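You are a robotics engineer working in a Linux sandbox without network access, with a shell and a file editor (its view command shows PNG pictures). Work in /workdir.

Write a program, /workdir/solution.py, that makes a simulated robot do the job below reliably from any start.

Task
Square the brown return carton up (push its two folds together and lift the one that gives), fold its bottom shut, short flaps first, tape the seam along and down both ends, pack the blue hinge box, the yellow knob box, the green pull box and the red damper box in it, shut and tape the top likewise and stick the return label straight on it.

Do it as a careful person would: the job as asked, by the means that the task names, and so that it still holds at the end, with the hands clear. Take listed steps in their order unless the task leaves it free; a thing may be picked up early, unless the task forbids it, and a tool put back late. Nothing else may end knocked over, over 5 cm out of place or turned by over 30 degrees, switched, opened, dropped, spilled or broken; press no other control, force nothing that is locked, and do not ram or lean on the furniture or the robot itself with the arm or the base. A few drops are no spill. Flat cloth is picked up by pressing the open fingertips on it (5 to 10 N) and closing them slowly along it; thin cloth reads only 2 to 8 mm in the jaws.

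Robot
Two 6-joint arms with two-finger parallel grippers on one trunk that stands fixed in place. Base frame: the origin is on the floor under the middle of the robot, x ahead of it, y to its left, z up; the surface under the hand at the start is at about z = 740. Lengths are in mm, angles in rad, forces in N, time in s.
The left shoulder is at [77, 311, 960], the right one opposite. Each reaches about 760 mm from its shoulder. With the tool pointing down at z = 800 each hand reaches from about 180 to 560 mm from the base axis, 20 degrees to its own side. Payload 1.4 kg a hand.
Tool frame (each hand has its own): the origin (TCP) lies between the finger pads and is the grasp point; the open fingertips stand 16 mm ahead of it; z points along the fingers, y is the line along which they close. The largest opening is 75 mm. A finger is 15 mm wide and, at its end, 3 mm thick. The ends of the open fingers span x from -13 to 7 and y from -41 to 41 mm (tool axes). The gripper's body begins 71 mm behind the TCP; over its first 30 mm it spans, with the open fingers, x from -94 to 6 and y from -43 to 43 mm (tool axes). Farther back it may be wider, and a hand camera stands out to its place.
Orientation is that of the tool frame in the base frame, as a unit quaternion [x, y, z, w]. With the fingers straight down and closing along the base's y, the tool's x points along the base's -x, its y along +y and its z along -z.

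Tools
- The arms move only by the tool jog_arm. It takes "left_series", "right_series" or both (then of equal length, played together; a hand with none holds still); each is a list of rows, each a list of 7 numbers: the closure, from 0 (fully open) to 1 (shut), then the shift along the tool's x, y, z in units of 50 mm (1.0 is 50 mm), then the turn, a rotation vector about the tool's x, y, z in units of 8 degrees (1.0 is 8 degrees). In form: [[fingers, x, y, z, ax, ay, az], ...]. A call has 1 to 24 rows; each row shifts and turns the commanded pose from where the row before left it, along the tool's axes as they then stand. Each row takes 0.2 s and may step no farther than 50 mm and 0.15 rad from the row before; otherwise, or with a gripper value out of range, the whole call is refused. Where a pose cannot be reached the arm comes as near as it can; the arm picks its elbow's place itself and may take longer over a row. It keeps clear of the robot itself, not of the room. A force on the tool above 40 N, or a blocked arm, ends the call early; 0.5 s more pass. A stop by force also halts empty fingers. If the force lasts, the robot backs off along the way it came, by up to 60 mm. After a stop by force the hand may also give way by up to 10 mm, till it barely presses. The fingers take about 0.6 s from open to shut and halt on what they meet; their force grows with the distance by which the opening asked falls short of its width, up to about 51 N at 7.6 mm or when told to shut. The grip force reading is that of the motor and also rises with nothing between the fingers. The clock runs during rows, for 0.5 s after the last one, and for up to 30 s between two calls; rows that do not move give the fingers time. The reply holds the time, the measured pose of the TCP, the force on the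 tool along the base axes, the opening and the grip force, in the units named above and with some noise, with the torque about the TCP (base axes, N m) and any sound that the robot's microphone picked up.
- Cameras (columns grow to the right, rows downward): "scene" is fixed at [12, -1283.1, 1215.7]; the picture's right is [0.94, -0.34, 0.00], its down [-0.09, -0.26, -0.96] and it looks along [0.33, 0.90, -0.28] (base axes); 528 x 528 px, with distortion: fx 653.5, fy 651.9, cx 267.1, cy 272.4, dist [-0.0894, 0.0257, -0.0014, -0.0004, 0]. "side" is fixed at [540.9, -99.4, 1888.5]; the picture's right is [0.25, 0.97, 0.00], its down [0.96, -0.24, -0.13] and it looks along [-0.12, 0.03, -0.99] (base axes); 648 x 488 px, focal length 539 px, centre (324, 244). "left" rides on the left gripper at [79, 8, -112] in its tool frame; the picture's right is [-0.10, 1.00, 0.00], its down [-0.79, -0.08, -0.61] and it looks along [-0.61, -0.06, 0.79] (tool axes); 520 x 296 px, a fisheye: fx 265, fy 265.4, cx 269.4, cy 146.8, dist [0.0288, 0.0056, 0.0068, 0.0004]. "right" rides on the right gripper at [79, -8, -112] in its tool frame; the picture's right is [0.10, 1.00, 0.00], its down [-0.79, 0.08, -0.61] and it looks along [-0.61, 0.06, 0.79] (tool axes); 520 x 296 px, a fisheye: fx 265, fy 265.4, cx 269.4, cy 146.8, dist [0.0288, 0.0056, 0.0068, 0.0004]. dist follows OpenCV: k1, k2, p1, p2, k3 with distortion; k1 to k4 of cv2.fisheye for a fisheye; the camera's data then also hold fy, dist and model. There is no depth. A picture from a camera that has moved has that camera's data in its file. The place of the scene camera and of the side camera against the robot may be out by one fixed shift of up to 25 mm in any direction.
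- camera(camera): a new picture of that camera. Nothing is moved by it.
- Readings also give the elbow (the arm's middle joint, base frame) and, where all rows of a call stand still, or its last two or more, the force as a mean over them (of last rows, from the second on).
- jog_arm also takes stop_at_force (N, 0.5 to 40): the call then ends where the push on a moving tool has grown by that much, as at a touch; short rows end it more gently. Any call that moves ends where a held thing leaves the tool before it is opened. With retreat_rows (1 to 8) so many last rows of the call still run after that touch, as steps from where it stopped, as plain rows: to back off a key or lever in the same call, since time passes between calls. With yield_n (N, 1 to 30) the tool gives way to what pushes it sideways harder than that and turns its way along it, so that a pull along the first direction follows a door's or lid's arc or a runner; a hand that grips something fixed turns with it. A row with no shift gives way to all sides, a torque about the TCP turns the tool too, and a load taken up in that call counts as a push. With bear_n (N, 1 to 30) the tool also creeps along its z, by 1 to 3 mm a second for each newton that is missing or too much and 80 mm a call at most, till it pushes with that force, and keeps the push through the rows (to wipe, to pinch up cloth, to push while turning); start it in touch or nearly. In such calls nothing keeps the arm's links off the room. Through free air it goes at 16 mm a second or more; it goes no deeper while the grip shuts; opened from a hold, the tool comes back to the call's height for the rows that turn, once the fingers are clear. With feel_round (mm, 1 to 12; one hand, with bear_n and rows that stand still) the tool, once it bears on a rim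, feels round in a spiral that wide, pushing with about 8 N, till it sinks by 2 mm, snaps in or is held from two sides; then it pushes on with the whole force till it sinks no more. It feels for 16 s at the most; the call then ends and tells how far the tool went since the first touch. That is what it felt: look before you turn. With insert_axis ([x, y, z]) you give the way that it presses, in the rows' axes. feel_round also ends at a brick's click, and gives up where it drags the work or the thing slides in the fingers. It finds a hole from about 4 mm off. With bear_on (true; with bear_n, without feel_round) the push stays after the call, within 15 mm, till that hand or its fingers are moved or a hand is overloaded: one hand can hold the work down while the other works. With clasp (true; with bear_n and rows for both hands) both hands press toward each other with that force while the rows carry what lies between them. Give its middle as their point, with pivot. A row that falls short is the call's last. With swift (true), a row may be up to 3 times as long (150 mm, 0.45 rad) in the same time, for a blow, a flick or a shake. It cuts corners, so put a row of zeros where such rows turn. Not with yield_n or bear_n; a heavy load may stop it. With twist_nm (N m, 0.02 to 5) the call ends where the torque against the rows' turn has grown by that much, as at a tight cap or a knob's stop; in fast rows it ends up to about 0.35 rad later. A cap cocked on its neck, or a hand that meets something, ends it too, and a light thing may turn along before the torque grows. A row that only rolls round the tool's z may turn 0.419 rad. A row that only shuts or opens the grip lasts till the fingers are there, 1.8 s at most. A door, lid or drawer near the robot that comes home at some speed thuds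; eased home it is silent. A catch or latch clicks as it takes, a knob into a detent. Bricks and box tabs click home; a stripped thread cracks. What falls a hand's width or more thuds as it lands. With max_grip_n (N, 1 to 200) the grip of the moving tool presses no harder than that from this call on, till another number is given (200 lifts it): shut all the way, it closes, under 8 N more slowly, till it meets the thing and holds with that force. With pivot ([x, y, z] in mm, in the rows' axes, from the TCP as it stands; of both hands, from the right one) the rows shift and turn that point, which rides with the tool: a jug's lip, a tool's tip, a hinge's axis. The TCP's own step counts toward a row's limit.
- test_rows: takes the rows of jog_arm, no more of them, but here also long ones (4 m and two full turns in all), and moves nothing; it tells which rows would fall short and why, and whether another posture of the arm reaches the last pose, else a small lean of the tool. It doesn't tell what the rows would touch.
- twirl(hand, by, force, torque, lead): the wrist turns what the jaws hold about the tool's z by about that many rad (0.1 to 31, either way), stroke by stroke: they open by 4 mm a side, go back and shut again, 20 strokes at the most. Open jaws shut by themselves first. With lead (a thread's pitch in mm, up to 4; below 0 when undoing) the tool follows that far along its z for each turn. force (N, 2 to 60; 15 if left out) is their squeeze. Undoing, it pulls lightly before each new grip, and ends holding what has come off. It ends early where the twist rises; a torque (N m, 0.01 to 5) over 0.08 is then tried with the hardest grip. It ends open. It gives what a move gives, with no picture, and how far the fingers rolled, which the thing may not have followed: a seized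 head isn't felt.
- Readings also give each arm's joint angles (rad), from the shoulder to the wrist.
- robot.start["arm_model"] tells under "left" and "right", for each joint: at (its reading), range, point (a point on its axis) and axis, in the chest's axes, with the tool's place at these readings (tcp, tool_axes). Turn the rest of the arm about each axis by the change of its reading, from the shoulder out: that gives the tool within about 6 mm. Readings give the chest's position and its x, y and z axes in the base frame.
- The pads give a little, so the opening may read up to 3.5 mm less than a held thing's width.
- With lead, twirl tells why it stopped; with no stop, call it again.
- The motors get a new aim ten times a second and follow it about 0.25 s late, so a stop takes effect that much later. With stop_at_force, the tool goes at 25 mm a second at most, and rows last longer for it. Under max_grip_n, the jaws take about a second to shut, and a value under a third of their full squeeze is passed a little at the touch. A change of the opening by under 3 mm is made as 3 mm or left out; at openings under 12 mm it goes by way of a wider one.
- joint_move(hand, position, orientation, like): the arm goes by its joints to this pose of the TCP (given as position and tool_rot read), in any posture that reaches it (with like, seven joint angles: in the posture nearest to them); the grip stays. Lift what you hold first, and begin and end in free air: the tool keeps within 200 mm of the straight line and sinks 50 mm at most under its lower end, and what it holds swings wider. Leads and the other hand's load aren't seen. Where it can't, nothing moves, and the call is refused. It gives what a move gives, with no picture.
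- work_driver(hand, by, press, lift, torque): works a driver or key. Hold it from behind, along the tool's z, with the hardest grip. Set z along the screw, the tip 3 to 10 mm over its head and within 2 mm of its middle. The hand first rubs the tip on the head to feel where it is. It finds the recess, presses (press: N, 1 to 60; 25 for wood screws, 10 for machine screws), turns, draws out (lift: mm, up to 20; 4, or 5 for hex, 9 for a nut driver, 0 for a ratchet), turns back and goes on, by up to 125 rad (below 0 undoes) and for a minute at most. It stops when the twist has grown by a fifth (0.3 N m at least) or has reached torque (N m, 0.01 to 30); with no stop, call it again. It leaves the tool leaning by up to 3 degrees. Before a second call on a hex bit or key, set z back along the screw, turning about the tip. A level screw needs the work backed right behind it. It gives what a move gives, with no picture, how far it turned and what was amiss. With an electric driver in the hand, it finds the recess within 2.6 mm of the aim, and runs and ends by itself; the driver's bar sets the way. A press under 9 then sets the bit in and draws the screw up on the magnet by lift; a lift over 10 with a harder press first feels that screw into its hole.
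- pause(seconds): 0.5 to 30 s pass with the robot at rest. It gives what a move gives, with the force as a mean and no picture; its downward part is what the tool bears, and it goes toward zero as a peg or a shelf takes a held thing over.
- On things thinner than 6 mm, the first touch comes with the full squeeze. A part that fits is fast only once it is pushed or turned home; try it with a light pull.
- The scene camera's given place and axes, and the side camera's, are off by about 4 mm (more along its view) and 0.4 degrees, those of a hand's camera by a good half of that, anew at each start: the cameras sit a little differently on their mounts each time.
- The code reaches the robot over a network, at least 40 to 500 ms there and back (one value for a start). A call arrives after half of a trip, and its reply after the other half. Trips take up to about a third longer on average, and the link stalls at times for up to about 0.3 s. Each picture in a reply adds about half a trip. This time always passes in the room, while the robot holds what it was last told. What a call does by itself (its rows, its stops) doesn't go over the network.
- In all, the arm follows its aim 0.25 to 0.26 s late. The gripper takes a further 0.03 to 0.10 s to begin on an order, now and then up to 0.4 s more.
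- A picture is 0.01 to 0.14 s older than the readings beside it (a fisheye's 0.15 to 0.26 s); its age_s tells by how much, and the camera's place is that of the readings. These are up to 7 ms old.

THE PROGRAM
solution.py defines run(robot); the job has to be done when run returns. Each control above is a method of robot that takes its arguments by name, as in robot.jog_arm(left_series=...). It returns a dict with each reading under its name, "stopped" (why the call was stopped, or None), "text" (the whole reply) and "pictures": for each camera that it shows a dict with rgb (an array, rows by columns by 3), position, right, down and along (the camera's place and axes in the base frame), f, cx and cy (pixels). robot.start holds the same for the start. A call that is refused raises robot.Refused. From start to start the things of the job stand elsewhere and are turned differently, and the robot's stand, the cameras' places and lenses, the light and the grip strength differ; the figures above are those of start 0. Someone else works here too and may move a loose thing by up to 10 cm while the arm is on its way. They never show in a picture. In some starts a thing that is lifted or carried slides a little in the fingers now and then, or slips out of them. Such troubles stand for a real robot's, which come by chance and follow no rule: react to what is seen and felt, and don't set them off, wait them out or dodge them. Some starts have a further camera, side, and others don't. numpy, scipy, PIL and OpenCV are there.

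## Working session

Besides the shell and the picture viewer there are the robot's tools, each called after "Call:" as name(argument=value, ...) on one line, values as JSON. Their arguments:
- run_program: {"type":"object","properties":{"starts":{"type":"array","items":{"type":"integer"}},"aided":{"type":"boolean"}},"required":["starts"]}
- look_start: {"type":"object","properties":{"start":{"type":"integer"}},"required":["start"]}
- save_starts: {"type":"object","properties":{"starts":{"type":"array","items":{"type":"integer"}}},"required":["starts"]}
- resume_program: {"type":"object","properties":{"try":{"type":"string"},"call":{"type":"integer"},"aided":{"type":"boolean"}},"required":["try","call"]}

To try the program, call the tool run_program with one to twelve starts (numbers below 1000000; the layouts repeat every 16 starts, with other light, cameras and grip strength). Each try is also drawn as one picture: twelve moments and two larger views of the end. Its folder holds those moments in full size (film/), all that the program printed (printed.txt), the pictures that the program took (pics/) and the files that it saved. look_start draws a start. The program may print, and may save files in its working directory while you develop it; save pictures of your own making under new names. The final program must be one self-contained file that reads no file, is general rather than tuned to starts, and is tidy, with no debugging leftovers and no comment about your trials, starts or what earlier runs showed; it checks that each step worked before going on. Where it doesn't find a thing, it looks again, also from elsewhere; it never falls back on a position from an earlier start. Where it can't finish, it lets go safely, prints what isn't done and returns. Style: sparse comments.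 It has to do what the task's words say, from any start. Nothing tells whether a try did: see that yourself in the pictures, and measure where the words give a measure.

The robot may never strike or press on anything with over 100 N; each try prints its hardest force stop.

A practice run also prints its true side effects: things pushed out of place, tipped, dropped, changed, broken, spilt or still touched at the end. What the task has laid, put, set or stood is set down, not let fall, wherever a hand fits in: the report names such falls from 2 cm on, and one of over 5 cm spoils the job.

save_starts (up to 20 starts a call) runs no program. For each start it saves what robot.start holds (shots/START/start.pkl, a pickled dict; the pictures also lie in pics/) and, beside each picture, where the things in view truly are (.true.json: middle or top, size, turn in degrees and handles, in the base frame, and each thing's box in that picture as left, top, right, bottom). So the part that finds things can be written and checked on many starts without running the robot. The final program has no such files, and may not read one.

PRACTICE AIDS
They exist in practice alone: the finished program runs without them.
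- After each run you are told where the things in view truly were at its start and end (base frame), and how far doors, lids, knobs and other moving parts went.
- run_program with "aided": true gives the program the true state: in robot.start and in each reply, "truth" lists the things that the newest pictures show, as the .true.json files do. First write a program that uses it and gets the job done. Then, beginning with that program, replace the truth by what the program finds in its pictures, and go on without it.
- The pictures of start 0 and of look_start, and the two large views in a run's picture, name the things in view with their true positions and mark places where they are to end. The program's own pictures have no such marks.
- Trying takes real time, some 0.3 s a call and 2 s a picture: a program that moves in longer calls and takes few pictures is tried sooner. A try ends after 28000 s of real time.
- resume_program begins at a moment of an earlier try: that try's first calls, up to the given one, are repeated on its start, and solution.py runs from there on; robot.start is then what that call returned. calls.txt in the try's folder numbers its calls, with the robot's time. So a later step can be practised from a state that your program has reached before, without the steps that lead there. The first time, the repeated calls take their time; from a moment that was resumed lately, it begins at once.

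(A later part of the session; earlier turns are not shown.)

```bash
cd /workdir && ls && wc -l src/*
```

```text
__pycache__
aid.py
cal.py
cal2.py
cal3.py
cal4.py
crop.py
dev.py
dry.py
ed.py
exp_flip2.py
exp_long.py
exp_over.py
exp_square.py
exp_stand.py
exp_tape1.py
exp_tape2.py
final.py
flaplib.py
fliplib.py
fr.py
gunlib.py
la
lay.py
lb
lg
lib.py
lib0.py
ll
mk.py
mk_final.py
mm
mock.py
ov.py
pics
prog.py
runs
sheet.py
shots
sol_aid.py
solution.py
src
src_087
src_103
start0
sv.py
t.py
t10.py
t11.py
t12.py
t13.py
t14.py
t15.py
t16.py
t17.py
t18.py
t19.py
t2.py
t20.py
t21.py
t22.py
t23.py
t24.py
t3.py
t4.py
t5.py
t6.py
t7.py
t8.py
t9.py
tr.py
v
   176 src/a_geom.py
   171 src/b_arm.py
   185 src/c_rig.py
   264 src/d_sight.py
   103 src/e_things.py
   285 src/g_eyes.py
   339 src/h_job.py
   184 src/i_tape.py
   163 src/j_pack.py
   106 src/k_label.py
    86 src/m_work.py
  2062 total
```

```bash
cd /workdir && for s in 48 49 50 51 52 53 54 55 56 57 58 59; do echo "== $s"; grep -E "TROUBLE|MISS|AGAIN|stopped" runs/104_start$s/log.txt | cut -c1-200 | head -20; done
```

```text
== 48
== 49
[323 599s] stopped in row 5 (left hand): the held thing left the tool; the commanded pose is now the measured one
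[352 653s] AGAIN the result does not hold
[593 1029s] stopped in row 13 (left hand): the held thing left the tool; the commanded pose is now the measured one
[593 1029s] MISS stopped in row 13 (left hand): the held thing left the tool; the commanded pose is now the measured one
== 50
[281 497s] TROUBLE the carton is not to be seen ['<lambda>', 'handle', 'square', 'find_carton']
[287 518s] AGAIN the carton is not to be seen
[390 705s] TROUBLE the carton is not to be seen ['<lambda>', 'handle', 'square', 'lay_ready', 'find']
[396 728s] AGAIN the carton is not to be seen
[499 908s] TROUBLE the carton is not to be seen ['<lambda>', 'handle', 'square', 'lay_ready', 'find']
[505 928s] AGAIN the carton is not to be seen
[608 1113s] TROUBLE the carton is not to be seen ['<lambda>', 'handle', 'square', 'lay_ready', 'find']
[614 1138s] AGAIN the carton is not to be seen
== 51
[1021 1635s] MISS the gun slid in the fingers
== 52
[286 567s] AGAIN the result does not hold
== 53
== 54
[352 669s] AGAIN the result does not hold
[1232 2094s] TROUBLE joint_move was refused: it found no way there; nothing moved ['<lambda>', 'tape', 'handle', '<lambda>', 'lay_gun', 'travel']
== 55
[137 216s] stopped in row 22 (right hand): the arm was blocked; the commanded pose is now the measured one
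[140 223s] stopped in row 23 (right hand): the arm was blocked; the commanded pose is now the measured one
[144 235s] stopped in row 20 (right hand): the arm was blocked; the commanded pose is now the measured one
[145 235s] TROUBLE stopped in row 20 (right hand): the arm was blocked; the commanded pose is now the measured one ['park_gun', 'move_gun', 'handle', 'work', 'lay_gun', 'travel']
[159 258s] AGAIN stopped in row 20 (right hand): the arm was blocked; the commanded pose is now the measured one
[580 995s] MISS the green has moved
[582 997s] stopped in row 3 (left hand): the force on the tool passed its limit at 40 N (the readings are from after the stop); the commanded pose is now the measured one left hand out of reach, appro
[583 997s] TROUBLE stopped in row 3 (left hand): the force on the tool passed its limit at 40 N (the readings are from after the stop); the commanded pose is now the measured one ['<lambda>', 'make_ro
[609 1038s] AGAIN stopped in row 3 (left hand): the force on the tool passed its limit at 40 N (the readings are from after the stop); the commanded pose is now the measured one
[666 1117s] MISS the green box was missed
[668 1120s] stopped in row 5 (left hand): the arm was blocked; the commanded pose is now the measured one
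[669 1120s] TROUBLE stopped in row 5 (left hand): the arm was blocked; the commanded pose is now the measured one ['<lambda>', 'make_room', 'handle', 'go', 'move', 'play']
[676 1130s] stopped in row 11 (left hand): the arm was blocked; the commanded pose is now the measured one
[699 1161s] AGAIN stopped in row 5 (left hand): the arm was blocked; the commanded pose is now the measured one
[752 1236s] MISS the green has moved
[754 1239s] stopped in row 3 (left hand): the force on the tool passed its limit at 40 N (the readings are from after the stop); the commanded pose is now the measured one left hand out of reach, appr
[755 1239s] TROUBLE stopped in row 3 (left hand): the force on the tool passed its limit at 40 N (the readings are from after the stop); the commanded pose is now the measured one ['<lambda>', 'make_r
[781 1278s] AGAIN stopped in row 3 (left hand): the force on the tool passed its limit at 40 N (the readings are from after the stop); the commanded pose is now the measured one
[838 1360s] MISS the green box was missed
[841 1364s] stopped in row 1 (left hand): the arm was blocked; the commanded pose is now the measured one
== 56
[709 1219s] stopped in row 4 (left hand): the held thing left the tool; the commanded pose is now the measured one
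[709 1219s] MISS stopped in row 4 (left hand): the held thing left the tool; the commanded pose is now the measured one
== 57
== 58
[749 1315s] TROUBLE a place is out of the left arm's reach ['pack', 'handle', '<lambda>', 'put_in', 'travel']
[778 1360s] AGAIN a place is out of the left arm's reach
[800 1395s] TROUBLE a place is out of the left arm's reach ['pack', 'handle', '<lambda>', 'put_in', 'travel']
[806 1404s] stopped in row 6 (left hand): the force on the tool passed its limit at 42 N (the readings are from after the stop); the commanded pose is now the measured one
[830 1442s] AGAIN a place is out of the left arm's reach
== 59
[284 523s] AGAIN the result does not hold
[568 944s] MISS the green has moved
```

```bash
cd /workdir && cat src/a_geom.py src/b_arm.py
```

```text
"""Sets up, packs, tapes and labels the return carton. Lengths in mm, angles in degrees unless they are joints."""
import re
from collections import namedtuple
from contextlib import suppress
from functools import cached_property, partial
from heapq import heappop, heappush
from itertools import combinations, islice, product

import cv2
import numpy as np
from scipy.sparse import csr_matrix
from scipy.spatial.distance import cdist
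from scipy.spatial.transform import Rotation

X, Y, Z = np.eye(3)
NONE = np.zeros(3)
rad, deg, norm = np.radians, np.degrees, np.linalg.norm


class Trouble(Exception):
    """A step did not go as planned."""


class Miss(Trouble):
    """The hand does not have the thing that it should."""


# ---------------------------------------------------------------- geometry

def vec(*a):
    return np.array(a, float)


def unit(v):
    return v / (norm(v, axis=-1, keepdims=True) + 1e-12)


def sin(a):
    return np.sin(rad(a))


def cos(a):
    return np.cos(rad(a))


def wrap(a, period=360):
    return (a + period / 2) % period - period / 2


def heading(v):
    return deg(np.arctan2(v[1], v[0]))


def spin(v):
    return Rotation.from_rotvec(v).as_matrix()


def turn(axis, angle):
    return spin(axis * rad(angle))


def rotvec(R):
    return Rotation.from_matrix(R).as_rotvec()


def frame(z, x):
    z = unit(z)
    x = unit(x - z * (z @ x))
    return np.c_[x, np.cross(z, x), z]


def down(yaw=0, lean=0, side=0):
    """Fingers down; lean tips them toward yaw, side to the left of it."""
    return turn(Z, yaw) @ turn(X, side) @ turn(Y, -lean) @ np.diag([-1., 1, -1])


class Place(namedtuple('Place', 'p R')):
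    """A frame; calling it turns own coordinates into base coordinates."""

    def __call__(self, *a):
        return self.p + np.asarray(a[0] if len(a) == 1 else a, float) @ self.R.T

    def local(self, points):
        return (points - self.p) @ self.R

    def block(self, low, high):
        low, high = vec(*low), vec(*high)
        return Place(self((low + high) / 2), self.R), (high - low) / 2

    @property
    def yaw(self):
        return heading(self.R[:, 0])


def place(x, y, z, yaw=0):
    return Place(vec(x, y, z), turn(Z, yaw))


def distance(points, block):
    middle, half = block
    d = np.abs(middle.local(points)) - half
    return norm(np.maximum(d, 0), axis=-1) + np.minimum(d.max(-1), 0)


class Aim(namedtuple('Aim', 'point R at force torque', defaults=(NONE, NONE, NONE))):
    """The tool's point `at` is to be at `point` and exert `force` there."""

    @property
    def tcp(self):
        return self.point - self.R @ self.at

    def by(self, shift):
        return self._replace(point=self.point + shift)

    def back(self, way):
        return self.by(-way * self.R[:, 2])

    def carried(self, old, new):
        return self._replace(point=new(old.local(self.point)), R=new.R @ old.R.T @ self.R)

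    def push(self, force, torque=NONE):
        return self._replace(force=force, torque=torque)

    def about(self, at):
        lever = self.R @ (self.at - at)
        return Aim(self.point - lever, self.R, at, self.force, self.torque + np.cross(lever, self.force) / 1000)


def between(a, b, step, swing, n=0):
    a = a.about(b.at)
    r = rotvec(b.R @ a.R.T)
    n = n or int(max(norm(b.point - a.point) / step, deg(norm(r)) / swing, norm(b.force - a.force) / 2) - 1e-6) + 1
    return [Aim(a.point + t * (b.point - a.point), spin(t * r) @ a.R, b.at, a.force + t * (b.force - a.force),
                a.torque + t * (b.torque - a.torque)) for t in np.arange(1, n + 1) / n]


def shortest(nodes, scale, clear):
    """A way from the first node to the second; scale turns their units into checked steps."""
    cost = cdist(nodes * scale, nodes * scale) + 2
    queue, reached = [(0, 0, [0, 0])], set()
    for _ in range(4000):
        if not queue:
            break
        _, length, path = heappop(queue)
        a, b = path[-2:]
        if b in reached or not clear(np.linspace(nodes[a], nodes[b], int(cost[a, b]))).all():
            continue
        if b == 1:
            return nodes[path[1:]]
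        reached.add(b)
        for c in set(range(len(nodes))) - reached:
            heappush(queue, (length + cost[b, c] + cost[c, 1], length + cost[b, c], path + [c]))
    return None


def ramp(*rows, step):
    """Rows filled in so that no column changes by more than its step."""
    rows = vec(*rows)
    return [row for a, b in zip(rows, rows[1:])
            for row in np.linspace(a, b, int(np.max(np.abs(b - a) / step) - 1e-6) + 2)[1:]]


def choose(options, rate, enough, least, what):
    """The first option that is good enough, or else the best."""
    best, mark = None, least
    for option in options:
        value = rate(option)
        if value >= enough:
            return option
        if value > mark:
            best, mark = option, value
    if best is None:
        raise Trouble(f'no room or reach {what}')
    return best


# ---------------------------------------------------------------- the arms

UPPER, FORE, WRIST, CRANK = 264, 252.2, 74.1, rad(13.76)
ROLL_POINT = vec(-44, 0, -166.3)
RANGE = rad(vec([-148, 173], [-88, 118], [2, 175], [-88, 88], [2, 178], [-118, 118]))
STIFFNESS = vec(80, 80, 80, 10, 10, 10)
BACKLASH = rad(vec(.25, .45, .52, .45, .45, .43))
FLEX = rad(vec(0, .04, .04, .33, .6, 0))
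TIP = vec(0, 0, 15)
OPENING = 75
FINGER_ENDS = range(9, 15)
TABLE = 740

Chain = namedtuple('Chain', 'p R points axes')


class Arm:
    def __init__(self, name, reading):
        self.name, self.sign = name, 1 if name == 'left' else -1
        self.base = vec(*reading['chest position']) + vec(60, 300 * self.sign, 0)
        self.lens = vec(79, 8 * self.sign, -112)
        self.closure, self.adrift, self.pull = 0., False, NONE
        self.tune(np.zeros(21))
        self.hold()
        self.read(reading)
        self.rebase()

    def tune(self, faults):
        self.faults = faults
        self.offset, self.mount, self.optics, tilt, shift = np.split(faults, (6, 12, 16, 18))
        self.seat = Place(self.base + shift, spin(np.r_[tilt, 0]))

    def hold(self, weight=0, centre=NONE, balls=()):
        self.weight, self.centre, self.balls = weight, centre, np.reshape(balls, (-1, 4))
        self.laden = weight > 0

    def read(self, reading):
        key = self.name + '_'
        self.told = Place(vec(*reading[key + 'position']), Rotation.from_quat(reading[key + 'tool_rot']).as_matrix())
        self.told_q = vec(*reading[key + 'joint angles'])[[0, 1, 3, 4, 5, 6]]
        if self.name == 'left':
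            self.told_q = self.told_q * vec(-1, 1, 1, 1, -1, -1) + vec(0, 0, 0, 0, np.pi, 0)
        self.opening, self.force = reading[key + 'opening'], vec(*reading[key + 'wrist_force'])

    def rebase(self):
        self.sent, self.aim, self.aim_q, self.play = self.told, Aim(*self.pose), self.q, np.zeros(6)

    def chain(self, q, told=False):
        seat = Place(self.base, np.eye(3)) if told else self.seat
        q, (ahead, left, up) = np.moveaxis(q, -1, 0)[..., None], seat.R.T
        out, across = np.cos(q[0]) * ahead + np.sin(q[0]) * left, np.cos(q[0]) * left - np.sin(q[0]) * ahead
        upper, fore, wrist = (np.sin(a) * out + np.cos(a) * up for a in (q[1], q[1] + q[2] - CRANK, q[1] + q[2] + q[3]))
        points = np.cumsum([seat.p + 0 * out, 20 * out, UPPER * upper, FORE * fore, WRIST * wrist, 0 * out], 0)
        below = np.cross(across, wrist)
        z, flank = np.sin(q[4]) * wrist + np.cos(q[4]) * across, np.sin(q[4]) * across - np.cos(q[4]) * wrist
        R = np.stack([np.cos(q[5]) * below + np.sin(q[5]) * flank, np.cos(q[5]) * flank - np.sin(q[5]) * below, z], -1)
        axes = np.stack([up + 0 * out, across, across, across, below, z], -2)
        return Chain(points[5] - R @ ROLL_POINT, R, np.moveaxis(points, 0, -2), axes)

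    def joints(self, aim):
        w = self.seat.local(aim.tcp + aim.R @ ROLL_POINT)
        q0 = np.arctan2(w[1], w[0])
        c, s = np.cos(q0), np.sin(q0)
        L = vec([c, s, 0], [-s, c, 0], [0, 0, 1]) @ self.seat.R.T @ aim.R
        pitch = np.arctan2(-L[2, 2], L[0, 2])
        out, up = np.hypot(w[0], w[1]) - 20 - WRIST * np.cos(pitch), w[2] + WRIST * np.sin(pitch)
        d = np.hypot(out, up)
        lift, bend = np.arccos(np.clip([(d ** 2 + UPPER ** 2 - FORE ** 2) / (2 * d * UPPER),
                                        (d ** 2 - UPPER ** 2 - FORE ** 2) / (2 * UPPER * FORE)], -1, 1))
        q1, q2 = np.arctan2(out, up) - lift, bend + CRANK
        below = vec(-np.sin(pitch), 0, -np.cos(pitch)) @ L
        return vec(q0, q1, q2, wrap(pitch + np.pi / 2 - q1 - q2, 2 * np.pi), np.arccos(np.clip(L[1, 2], -1, 1)),
                   np.arctan2(-below[1], below[0]))

    def leeway(self, q):
        """Degrees left to a joint's end, a straight elbow or a locked wrist."""
        q = q - self.offset
        limits = RANGE + rad(vec([0, 0], [0, 0], [20, 0], [0, 0], [6, -6], [0, 0]))
        return deg(np.minimum(q - limits[:, 0], limits[:, 1] - q)).min(-1)

    def reach(self, *aims):
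        return min(self.leeway(self.joints(a)) for a in aims)

    def levers(self, chain, point):
        return np.cross(chain.axes, point - chain.points)

    def bearing(self, chain):
        return self.levers(chain, chain.p + chain.R @ self.centre)[:, 2] * self.weight / 1000

    def give(self, chain, aim):
        """How far the joints yield to the load and the aim's force."""
        levers = self.levers(chain, chain.p + chain.R @ aim.at)
        return (levers @ aim.force / 1000 + chain.axes @ aim.torque + self.bearing(chain)) / STIFFNESS

    def lead(self, aim):
        q = self.joints(aim)
        return q - self.error(q) + self.give(self.chain(q), aim)

    def eased(self):
        """The motors' pose with a long lead shortened by what the joints' friction bears; the arm stays put."""
        q = self.joints(Aim(*self.sent))
        chain = self.chain(q)
        up = self.levers(chain, chain.p)[:, 2]
        lead, soft = self.give(chain, self.aim) @ up, up / STIFFNESS
        if self.weight < GUN_WEIGHT or abs(lead) < 41:
            return self.sent
        return Place(*self.chain(q - 22 * np.sign(lead) * soft / (soft @ up))[:2])

    def row(self, step):
        self.sent = Place(self.sent(step[:3] * 50), self.sent.R @ spin(rad(step[3:] * 8)))
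        return [self.closure, *step.tolist()]

    def error(self, q):
        """True joint angles minus the motors' readings."""
        c = self.chain(q)
        links = [((c.points[1] + c.points[2]) / 2, 13.7, 1), ((c.points[2] + c.points[3]) / 2, 9.8, 2),
                 (c.points[4], 4.9, 3), (c.p + c.R @ vec(-45, 0, -100), 8.8, 5)]
        own = sum(self.levers(c, p)[:, 2] * weight * (np.arange(6) <= last) for p, weight, last in links) / 1000
        return self.offset - FLEX * (own + self.bearing(c))

    @property
    def q(self):
        return self.told_q + self.error(self.told_q)

    @property
    def pose(self):
        told, true = self.chain(self.told_q, True), self.chain(self.q)
        return Place(self.told.p + true.p - told.p, true.R @ told.R.T @ self.told.R)

    def command(self, aim):
        """The motors' pose that brings the soft, slack arm to aim."""
        q = self.joints(aim)
        change = q - self.aim_q
        most = np.maximum(1, np.abs(self.play) - np.abs(change) / rad(3))
        self.play = np.clip(self.play + change / rad(.25), -most, most)
        self.aim, self.aim_q = aim, q
        q = self.lead(aim) + BACKLASH * self.play
        return Place(*self.chain(np.clip(q, RANGE[:, 0] + .005, RANGE[:, 1] - .005), True)[:2])

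    def compliance(self, point):
        levers = self.levers(self.chain(self.aim_q), point)
        return levers.T @ (levers / STIFFNESS[:, None]) / 1000

    def tipped(self, aim, angle):
        """The aim with the tool tipped away from the shoulder, which spares the wrist."""
        return aim._replace(R=turn(turn(Z, heading(aim.point - self.base)) @ Y, -angle) @ aim.R)

    def gaze(self, target, way, R):
        """The aim that has target that far from the camera, in the free part of its picture."""
        return Aim(target, R, self.lens + way * vec(-.45, -.045 * self.sign, .89))

    def body(self, q, closure=None):
        """Centres and radii of balls that cover the arm and what it holds."""
        gap = OPENING / 2 * (1 - (self.closure if closure is None else closure))
        finger = [(0, 2, 10, 6), (-3, 3, -4, 10), (-10, 4, -24, 15), (-8, 6, -52, 15), (-34, 6, -52, 18)]
        hand = [(x, s * min(gap + y, 44 - r), z, r) for x, y, z, r in finger for s in (-1, 1)]
        hand += [(x, y, -92, 22) for x in (-15, -44, -73) for y in (-30, 0, 30)]
        hand += [(-44, 0, -128, 38), (-44, 0, -170, 42), (15, 0, -122, 14), (45, 0, -124, 14), (*self.lens - 9 * Z, 22)]
        hand = np.vstack([hand, self.balls])
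        c = self.chain(q)
        shoulder, elbow, wrist = (c.points[..., i, :] for i in (1, 2, 3))
        fore = unit(wrist - elbow)
        top = np.cross(fore, c.axes[..., 1, :])
        links = [(shoulder + t * (elbow - shoulder), r) for t, r in ((.4, 36), (.7, 36), (1, 48))]
        links += [(elbow + a * fore + b * top, r) for a, b, r in ((10, 55, 48), (80, 40, 40), (135, 28, 32),
                                                                  (190, 15, 36), (FORE, 0, 42))]
        links += [(c.points[..., 4, :] - a * c.axes[..., 4, :], r) for a, r in ((0, 42), (60, 38))]
        centres = c.p[..., None, :] + hand[:, :3] @ np.swapaxes(c.R, -1, -2)
        return np.concatenate([np.stack([p for p, _ in links], -2), centres], -2), np.r_[[r for _, r in links], hand[:, 3]]
```

```bash
cd /workdir && cat src/c_rig.py src/m_work.py
```

```text
class Rig:
    """Moves the arms in true coordinates, round what is known of the room."""

    def __init__(self, robot):
        self.robot = robot
        self.arms = self.left, self.right = Arm('left', robot.start), Arm('right', robot.start)
        self.random = np.random.default_rng(0)
        chest = place(*robot.start['chest position'])
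        self.room = {'robot': [chest.block((-150, -440, -190), (160, 440, -102)),
                               chest.block((-85, -40, -100), (-5, 40, 700))],
                     'table': [chest.block((160, -900, -400), (1200, 900, TABLE - chest.p[2]))]}

    def other(self, arm):
        return self.right if arm is self.left else self.left

    def call(self, control, **args):
        try:
            reply = getattr(self.robot, control)(**args)
        except self.robot.Refused as refusal:
            raise Trouble(f'{control} was refused: {refusal}')
        if 'left_position' in reply:
            for arm in self.arms:
                arm.read(reply)
        return reply

    def wait(self, seconds):
        self.call('pause', seconds=seconds)

    def resync(self, arm):
        """After a stop the motors' aim is not known; this sets it to where the arm is."""
        if arm.adrift:
            told = arm.told
            self.call('joint_move', hand=arm.name, position=told.p.tolist(),
                      orientation=Rotation.from_matrix(told.R).as_quat().tolist())
            arm.sent, arm.adrift = told, False

    @staticmethod
    def add_row(series, goal):
        """Adds a row toward the goal to each arm's series; tells whether it gets there."""
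        steps = {arm: np.r_[arm.sent.local(to.p) / 50, deg(rotvec(arm.sent.R.T @ to.R)) / 8] for arm, to in goal.items()}
        n = int(max(max(norm(step[:3]) / .98, norm(step[3:]) / 1.06) for step in steps.values())) + 1
        for arm, step in steps.items():
            series[arm].append(arm.row(step / n))
        return n == 1

    def play(self, paths, **options):
        """Runs one list of aims for each arm in step with each other."""
        goals = [{arm: arm.command(path[min(i, len(path) - 1)]) for arm, path in paths.items()}
                 for i in range(max(map(len, paths.values())))]
        before = {arm: arm.sent for arm in self.arms}
        while goals:
            series, owed = {arm: [] for arm in goals[0]}, [goals]
            while goals and len(owed) < 24:
                goals = goals[self.add_row(series, goals[0]):]
                owed.append(goals)
            eased = {arm: arm.eased() for arm in series}
            if any(eased[arm] is not arm.sent for arm in series):
                self.add_row(series, eased)
            reply = self.call('jog_arm', **{arm.name + '_series': rows for arm, rows in series.items()}, **options)
            for arm in self.arms:
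                if reply['stopped'] or any(k.startswith(arm.name) and 'out of reach' in k for k in reply):
                    arm.sent, arm.adrift = arm.told, True
            if reply['stopped']:
                let_go = re.search(r'row (\d+) \((\w+) hand\): the held thing left', reply['stopped'])
                if let_go and not getattr(self, let_go[2]).laden:
                    for arm in self.arms:
                        self.resync(arm)
                    goals = [{**before, **goal} for goal in owed[int(let_go[1]) - 1]]
                    continue
                for arm in self.arms:
                    arm.rebase()
                raise (Miss if let_go else Trouble)(reply['stopped'])

    def move(self, paths, step=40, swing=7.5, **options):
        """Straight lines through the aims; several arms reach their aims together."""
        rows = {arm: [] for arm in paths}
        for i in range(max(map(len, paths.values()))):
            legs = {arm: between((rows[arm] or [arm.aim])[-1], path[min(i, len(path) - 1)], step, swing)
                    for arm, path in paths.items()}
            n = max(map(len, legs.values()))
            for arm, leg in legs.items():
                rows[arm] += between((rows[arm] or [arm.aim])[-1], leg[-1], step, swing, n)
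        self.play(rows, **options)

    def go(self, arm, *aims, **options):
        self.move({arm: aims}, **options)

    def grip(self, arm, closure, force=200):
        arm.closure = closure
        self.play({arm: [arm.aim]}, max_grip_n=force)

    def miss(self, arm):
        return arm.aim.point - arm.pose(arm.aim.at)

    def settle(self, *arms):
        """Takes up the joints' slack in free air."""
        for _ in range(2):
            off = [arm for arm in arms if norm(self.miss(arm)) > 1.2]
            for arm in off:
                e = arm.aim_q - arm.q
                more = np.where(e * arm.play > 0, arm.play + e / BACKLASH, np.sign(e) * .8)
                arm.play = np.clip(np.where(np.abs(e) < rad(.08), arm.play, more), -4, 4)
            if off:
                self.play({arm: [arm.aim] for arm in off})

    def follow(self, paths, free=False, gain=.6, most=12):
        """Aim by aim, with a pull that grows against the miss; if free, only across the aim's force."""
        for i in range(max(map(len, paths.values()))):
            aims = {arm: path[min(i, len(path) - 1)] for arm, path in paths.items()}
            across = {arm: np.linalg.svd([aim.force])[2][1:] if free and aim.force.any() else np.eye(3)
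                      for arm, aim in aims.items()}
            pull = {arm: axes.T @ axes @ arm.pull for arm, axes in across.items()}
            self.play({arm: [aim.push(aim.force + pull[arm], aim.torque)] for arm, aim in aims.items()})
            for arm, axes in across.items():
                give = axes @ arm.compliance(arm.aim.point) @ axes.T + .3 * np.eye(len(axes))
                force = pull[arm] + gain * axes.T @ np.linalg.solve(give, axes @ self.miss(arm))
                arm.pull = force * min(1, most / (norm(force) + 1e-9))

    def gaps(self, arm, q, closure=None, skip=(), partner=None):
        """Room left between each ball of the arm and each obstacle; partner lists the other arm's aims."""
        centres, radii = arm.body(q, closure)
        gaps = [distance(centres, block) for name, blocks in self.room.items() if name not in skip for block in blocks]
        shoulder = norm(centres - arm.base, axis=-1) - 65
        shoulder[..., :2] = 1000
        gaps.append(shoulder)
        other = self.other(arm)
        for posture in [other.q] if partner is None else map(other.joints, partner):
            balls, size = other.body(posture)
            gaps.append((cdist(centres.reshape(-1, 3), balls) - size).min(1).reshape(centres.shape[:-1]))
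        return np.stack(gaps, -1) - radii[:, None]

    def ease(self, arm, aims, closure=None, skip=(), partner=(), tips=True):
        """Above 0 where all aims are in reach and clear; larger is more comfortable."""
        q = np.array([arm.joints(aim) for aim in aims])
        leeway = arm.leeway(q).min()
        if leeway < 0:
            return leeway - 100
        gaps = self.gaps(arm, q, closure, skip, partner)
        return min(2 * leeway, (gaps if tips else np.delete(gaps, FINGER_ENDS, 1)).min())

    def route(self, arm, goal, skip):
        ends = np.array([arm.q, goal])
        for margin, count in ((22, 0), (22, 120), (8, 300)):
            need = self.gaps(arm, ends, skip=skip).min(0)
            need = np.minimum(need, np.r_[[margin] * (need.shape[1] - 1), margin + 25]) - 3

            def clear(q):
                return (self.gaps(arm, q, skip=skip) > need).all((-1, -2))

            nodes = [arm.joints(Aim(*arm.chain(q)[:2]).back(back).by(up * Z))
                     for q in ends for back, up in product((0, 50, 110), (0, 60, 140))]
            spread = self.random.choice([.1, .25, .5], (count, 1)) * vec(1, .7, .7, 1.2, 1.2, 1)
            mixed = ends[0] + np.clip(self.random.uniform(-.4, 1.4, (count, 1)), 0, 1) * (goal - ends[0])
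            nodes = np.vstack([nodes, mixed + spread * self.random.normal(size=(count, 6))])
            nodes = np.vstack([ends, nodes[(arm.leeway(nodes) > 2) & clear(nodes)]])
            path = shortest(nodes, vec(2, 2, 1.5, 1, 1, .7) / .07, clear)
            if path is not None:
                return path
        raise Trouble(f'the {arm.name} arm finds no free way')

    def travel(self, arm, aim, closure=None, skip=(), pace=1., tries=3):
        """Through free air to aim, by whatever way is clear."""
        if arm.reach(aim) < -2:
            raise Trouble(f'a place is out of the {arm.name} arm\'s reach')
        if arm.adrift:
            arm.rebase()
            self.resync(arm)
        arm.closure, arm.pull = arm.closure if closure is None else closure, NONE
        path, rows = self.route(arm, arm.joints(aim), skip), []
        for a, b in zip(path, path[1:]):
            c = arm.chain(np.linspace(a, b, 21))
            rate = max(norm(np.diff(c.p, axis=0), axis=1).max() / 46,
                       norm(np.diff(c.R, axis=0), axis=(1, 2)).max() / .195, np.abs(b - a).max() / 5)
            c = arm.chain(np.linspace(a, b, int(20 * rate / pace) + 2))
            rows += [Aim(p, R) for p, R in zip(c.p, c.R)][0 if rows else 1:]
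        try:
            self.play({arm: rows[:-1] + [aim]})
            if arm.adrift:
                raise Trouble(f'the {arm.name} arm falls short')
        except Trouble as trouble:
            if isinstance(trouble, Miss) or tries == 1 or norm(arm.force) > 15:
                raise
            self.travel(arm, aim, closure, skip, pace / 2, tries - 1)



    # the whole job

    def steps(self):
        """Each step's name, its work and, unless the work checks itself, a test of the result."""
        def closing(end, height):
            return [(f'fold the {end} short flaps', lambda: self.fold_short(height), lambda: self.shorts.min() > 35),
                    (f'fold the {end} long flaps', lambda: self.fold_long(height), lambda: self.longs.min() > 45),
                    (f'tape the {end}', lambda: self.tape(height),
                     lambda: self.stance == Stance(height, *SHUT) and self.tape_shown(height) > .75)]

        return [('find the things', self.survey),
                ('lay the tape gun ready', self.park_gun),
                ('square the carton', lambda: self.handle(self.left, 'carton', self.square),
                 lambda: self.stance and abs(self.shear) < 15),
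                ('stand it bottom up', lambda: self.stand_up(LEGS, self.tape_spot), lambda: not self.stance.lying),
                *closing('bottom', LEGS),
                ('lay the boxes ready', lambda: self.make_room(PACK_SPOT.block((-100, -130, 0), (100, 170, 1)), True)),
                ('tip the carton over', self.tip_over, lambda: self.stance.lying),
                ('stand it on its bottom', lambda: self.stand_up(BASE, PACK_SPOT), lambda: not self.stance.lying),
                *[(f'pack the {name} box', partial(self.pack, name)) for name in BOXES],
                *closing('top', BASE),
                ('slide the carton aside', self.last_stand),
                ('put the tape gun back', self.return_gun),
                ('stick the label on', self.stick_label),
                ('take the hands away', lambda: self.rest(*self.arms))]

    def let_go(self):
        """Sets down what the hands hold and draws them clear."""
        for arm in self.arms:
            with suppress(Trouble):
                if arm.adrift:
                    arm.rebase()
                    self.resync(arm)
                if not arm.weight:
                    arm.hold()
                    self.grip(arm, min(arm.closure, max(1 - (arm.opening + 15) / OPENING, 0)))
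                ways = [arm.aim.push(NONE).back(back).by(up * Z) for back, up in ((50, 15), (25, 45), (0, 70))]
                self.go(arm, choose(ways, lambda aim: self.ease(arm, [aim], None, ['carton'], None), 10, -20, 'to draw back'), step=12)
        if self.right.weight:
            with suppress(Trouble):
                self.travel(self.left, ALOFT)
        for arm in self.arms:
            with suppress(Trouble):
                if arm.weight:
                    self.put_back()
        for arm in self.arms[::-1]:
            with suppress(Trouble):
                self.rest(arm)

    def attempt(self, work, done=None):
        for _ in range(4):
            reason = 'the result does not hold'
            try:
                work()
                if done is None:
                    return
            except (Trouble, ValueError, np.linalg.LinAlgError) as trouble:
                self.note('TROUBLE', trouble, [f.name for f in __import__('traceback').extract_tb(trouble.__traceback__)][1:7])
                reason = trouble
                self.let_go()
                if self.stance:
                    self.find_carton(self.stance)
            if done and done():
                return
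            self.note('AGAIN', reason)
        raise Trouble(reason)

    def work(self):
        steps = self.steps()
        for i, (_, *step) in enumerate(steps):
            try:
                self.attempt(*step)
            except Trouble as trouble:
                print(f'Stopped: {trouble}. Not done: {", ".join(step[0] for step in steps[i:])}.')
                self.stance = None
                with suppress(Trouble):
                    if self.gun_home and norm(self.places['gun'].p - self.gun_home.p) > 20:
                        self.attempt(self.return_gun)
                self.let_go()
                return
        print('The carton is packed, taped and labelled.')


def run(robot):
    Job(robot).work()
```

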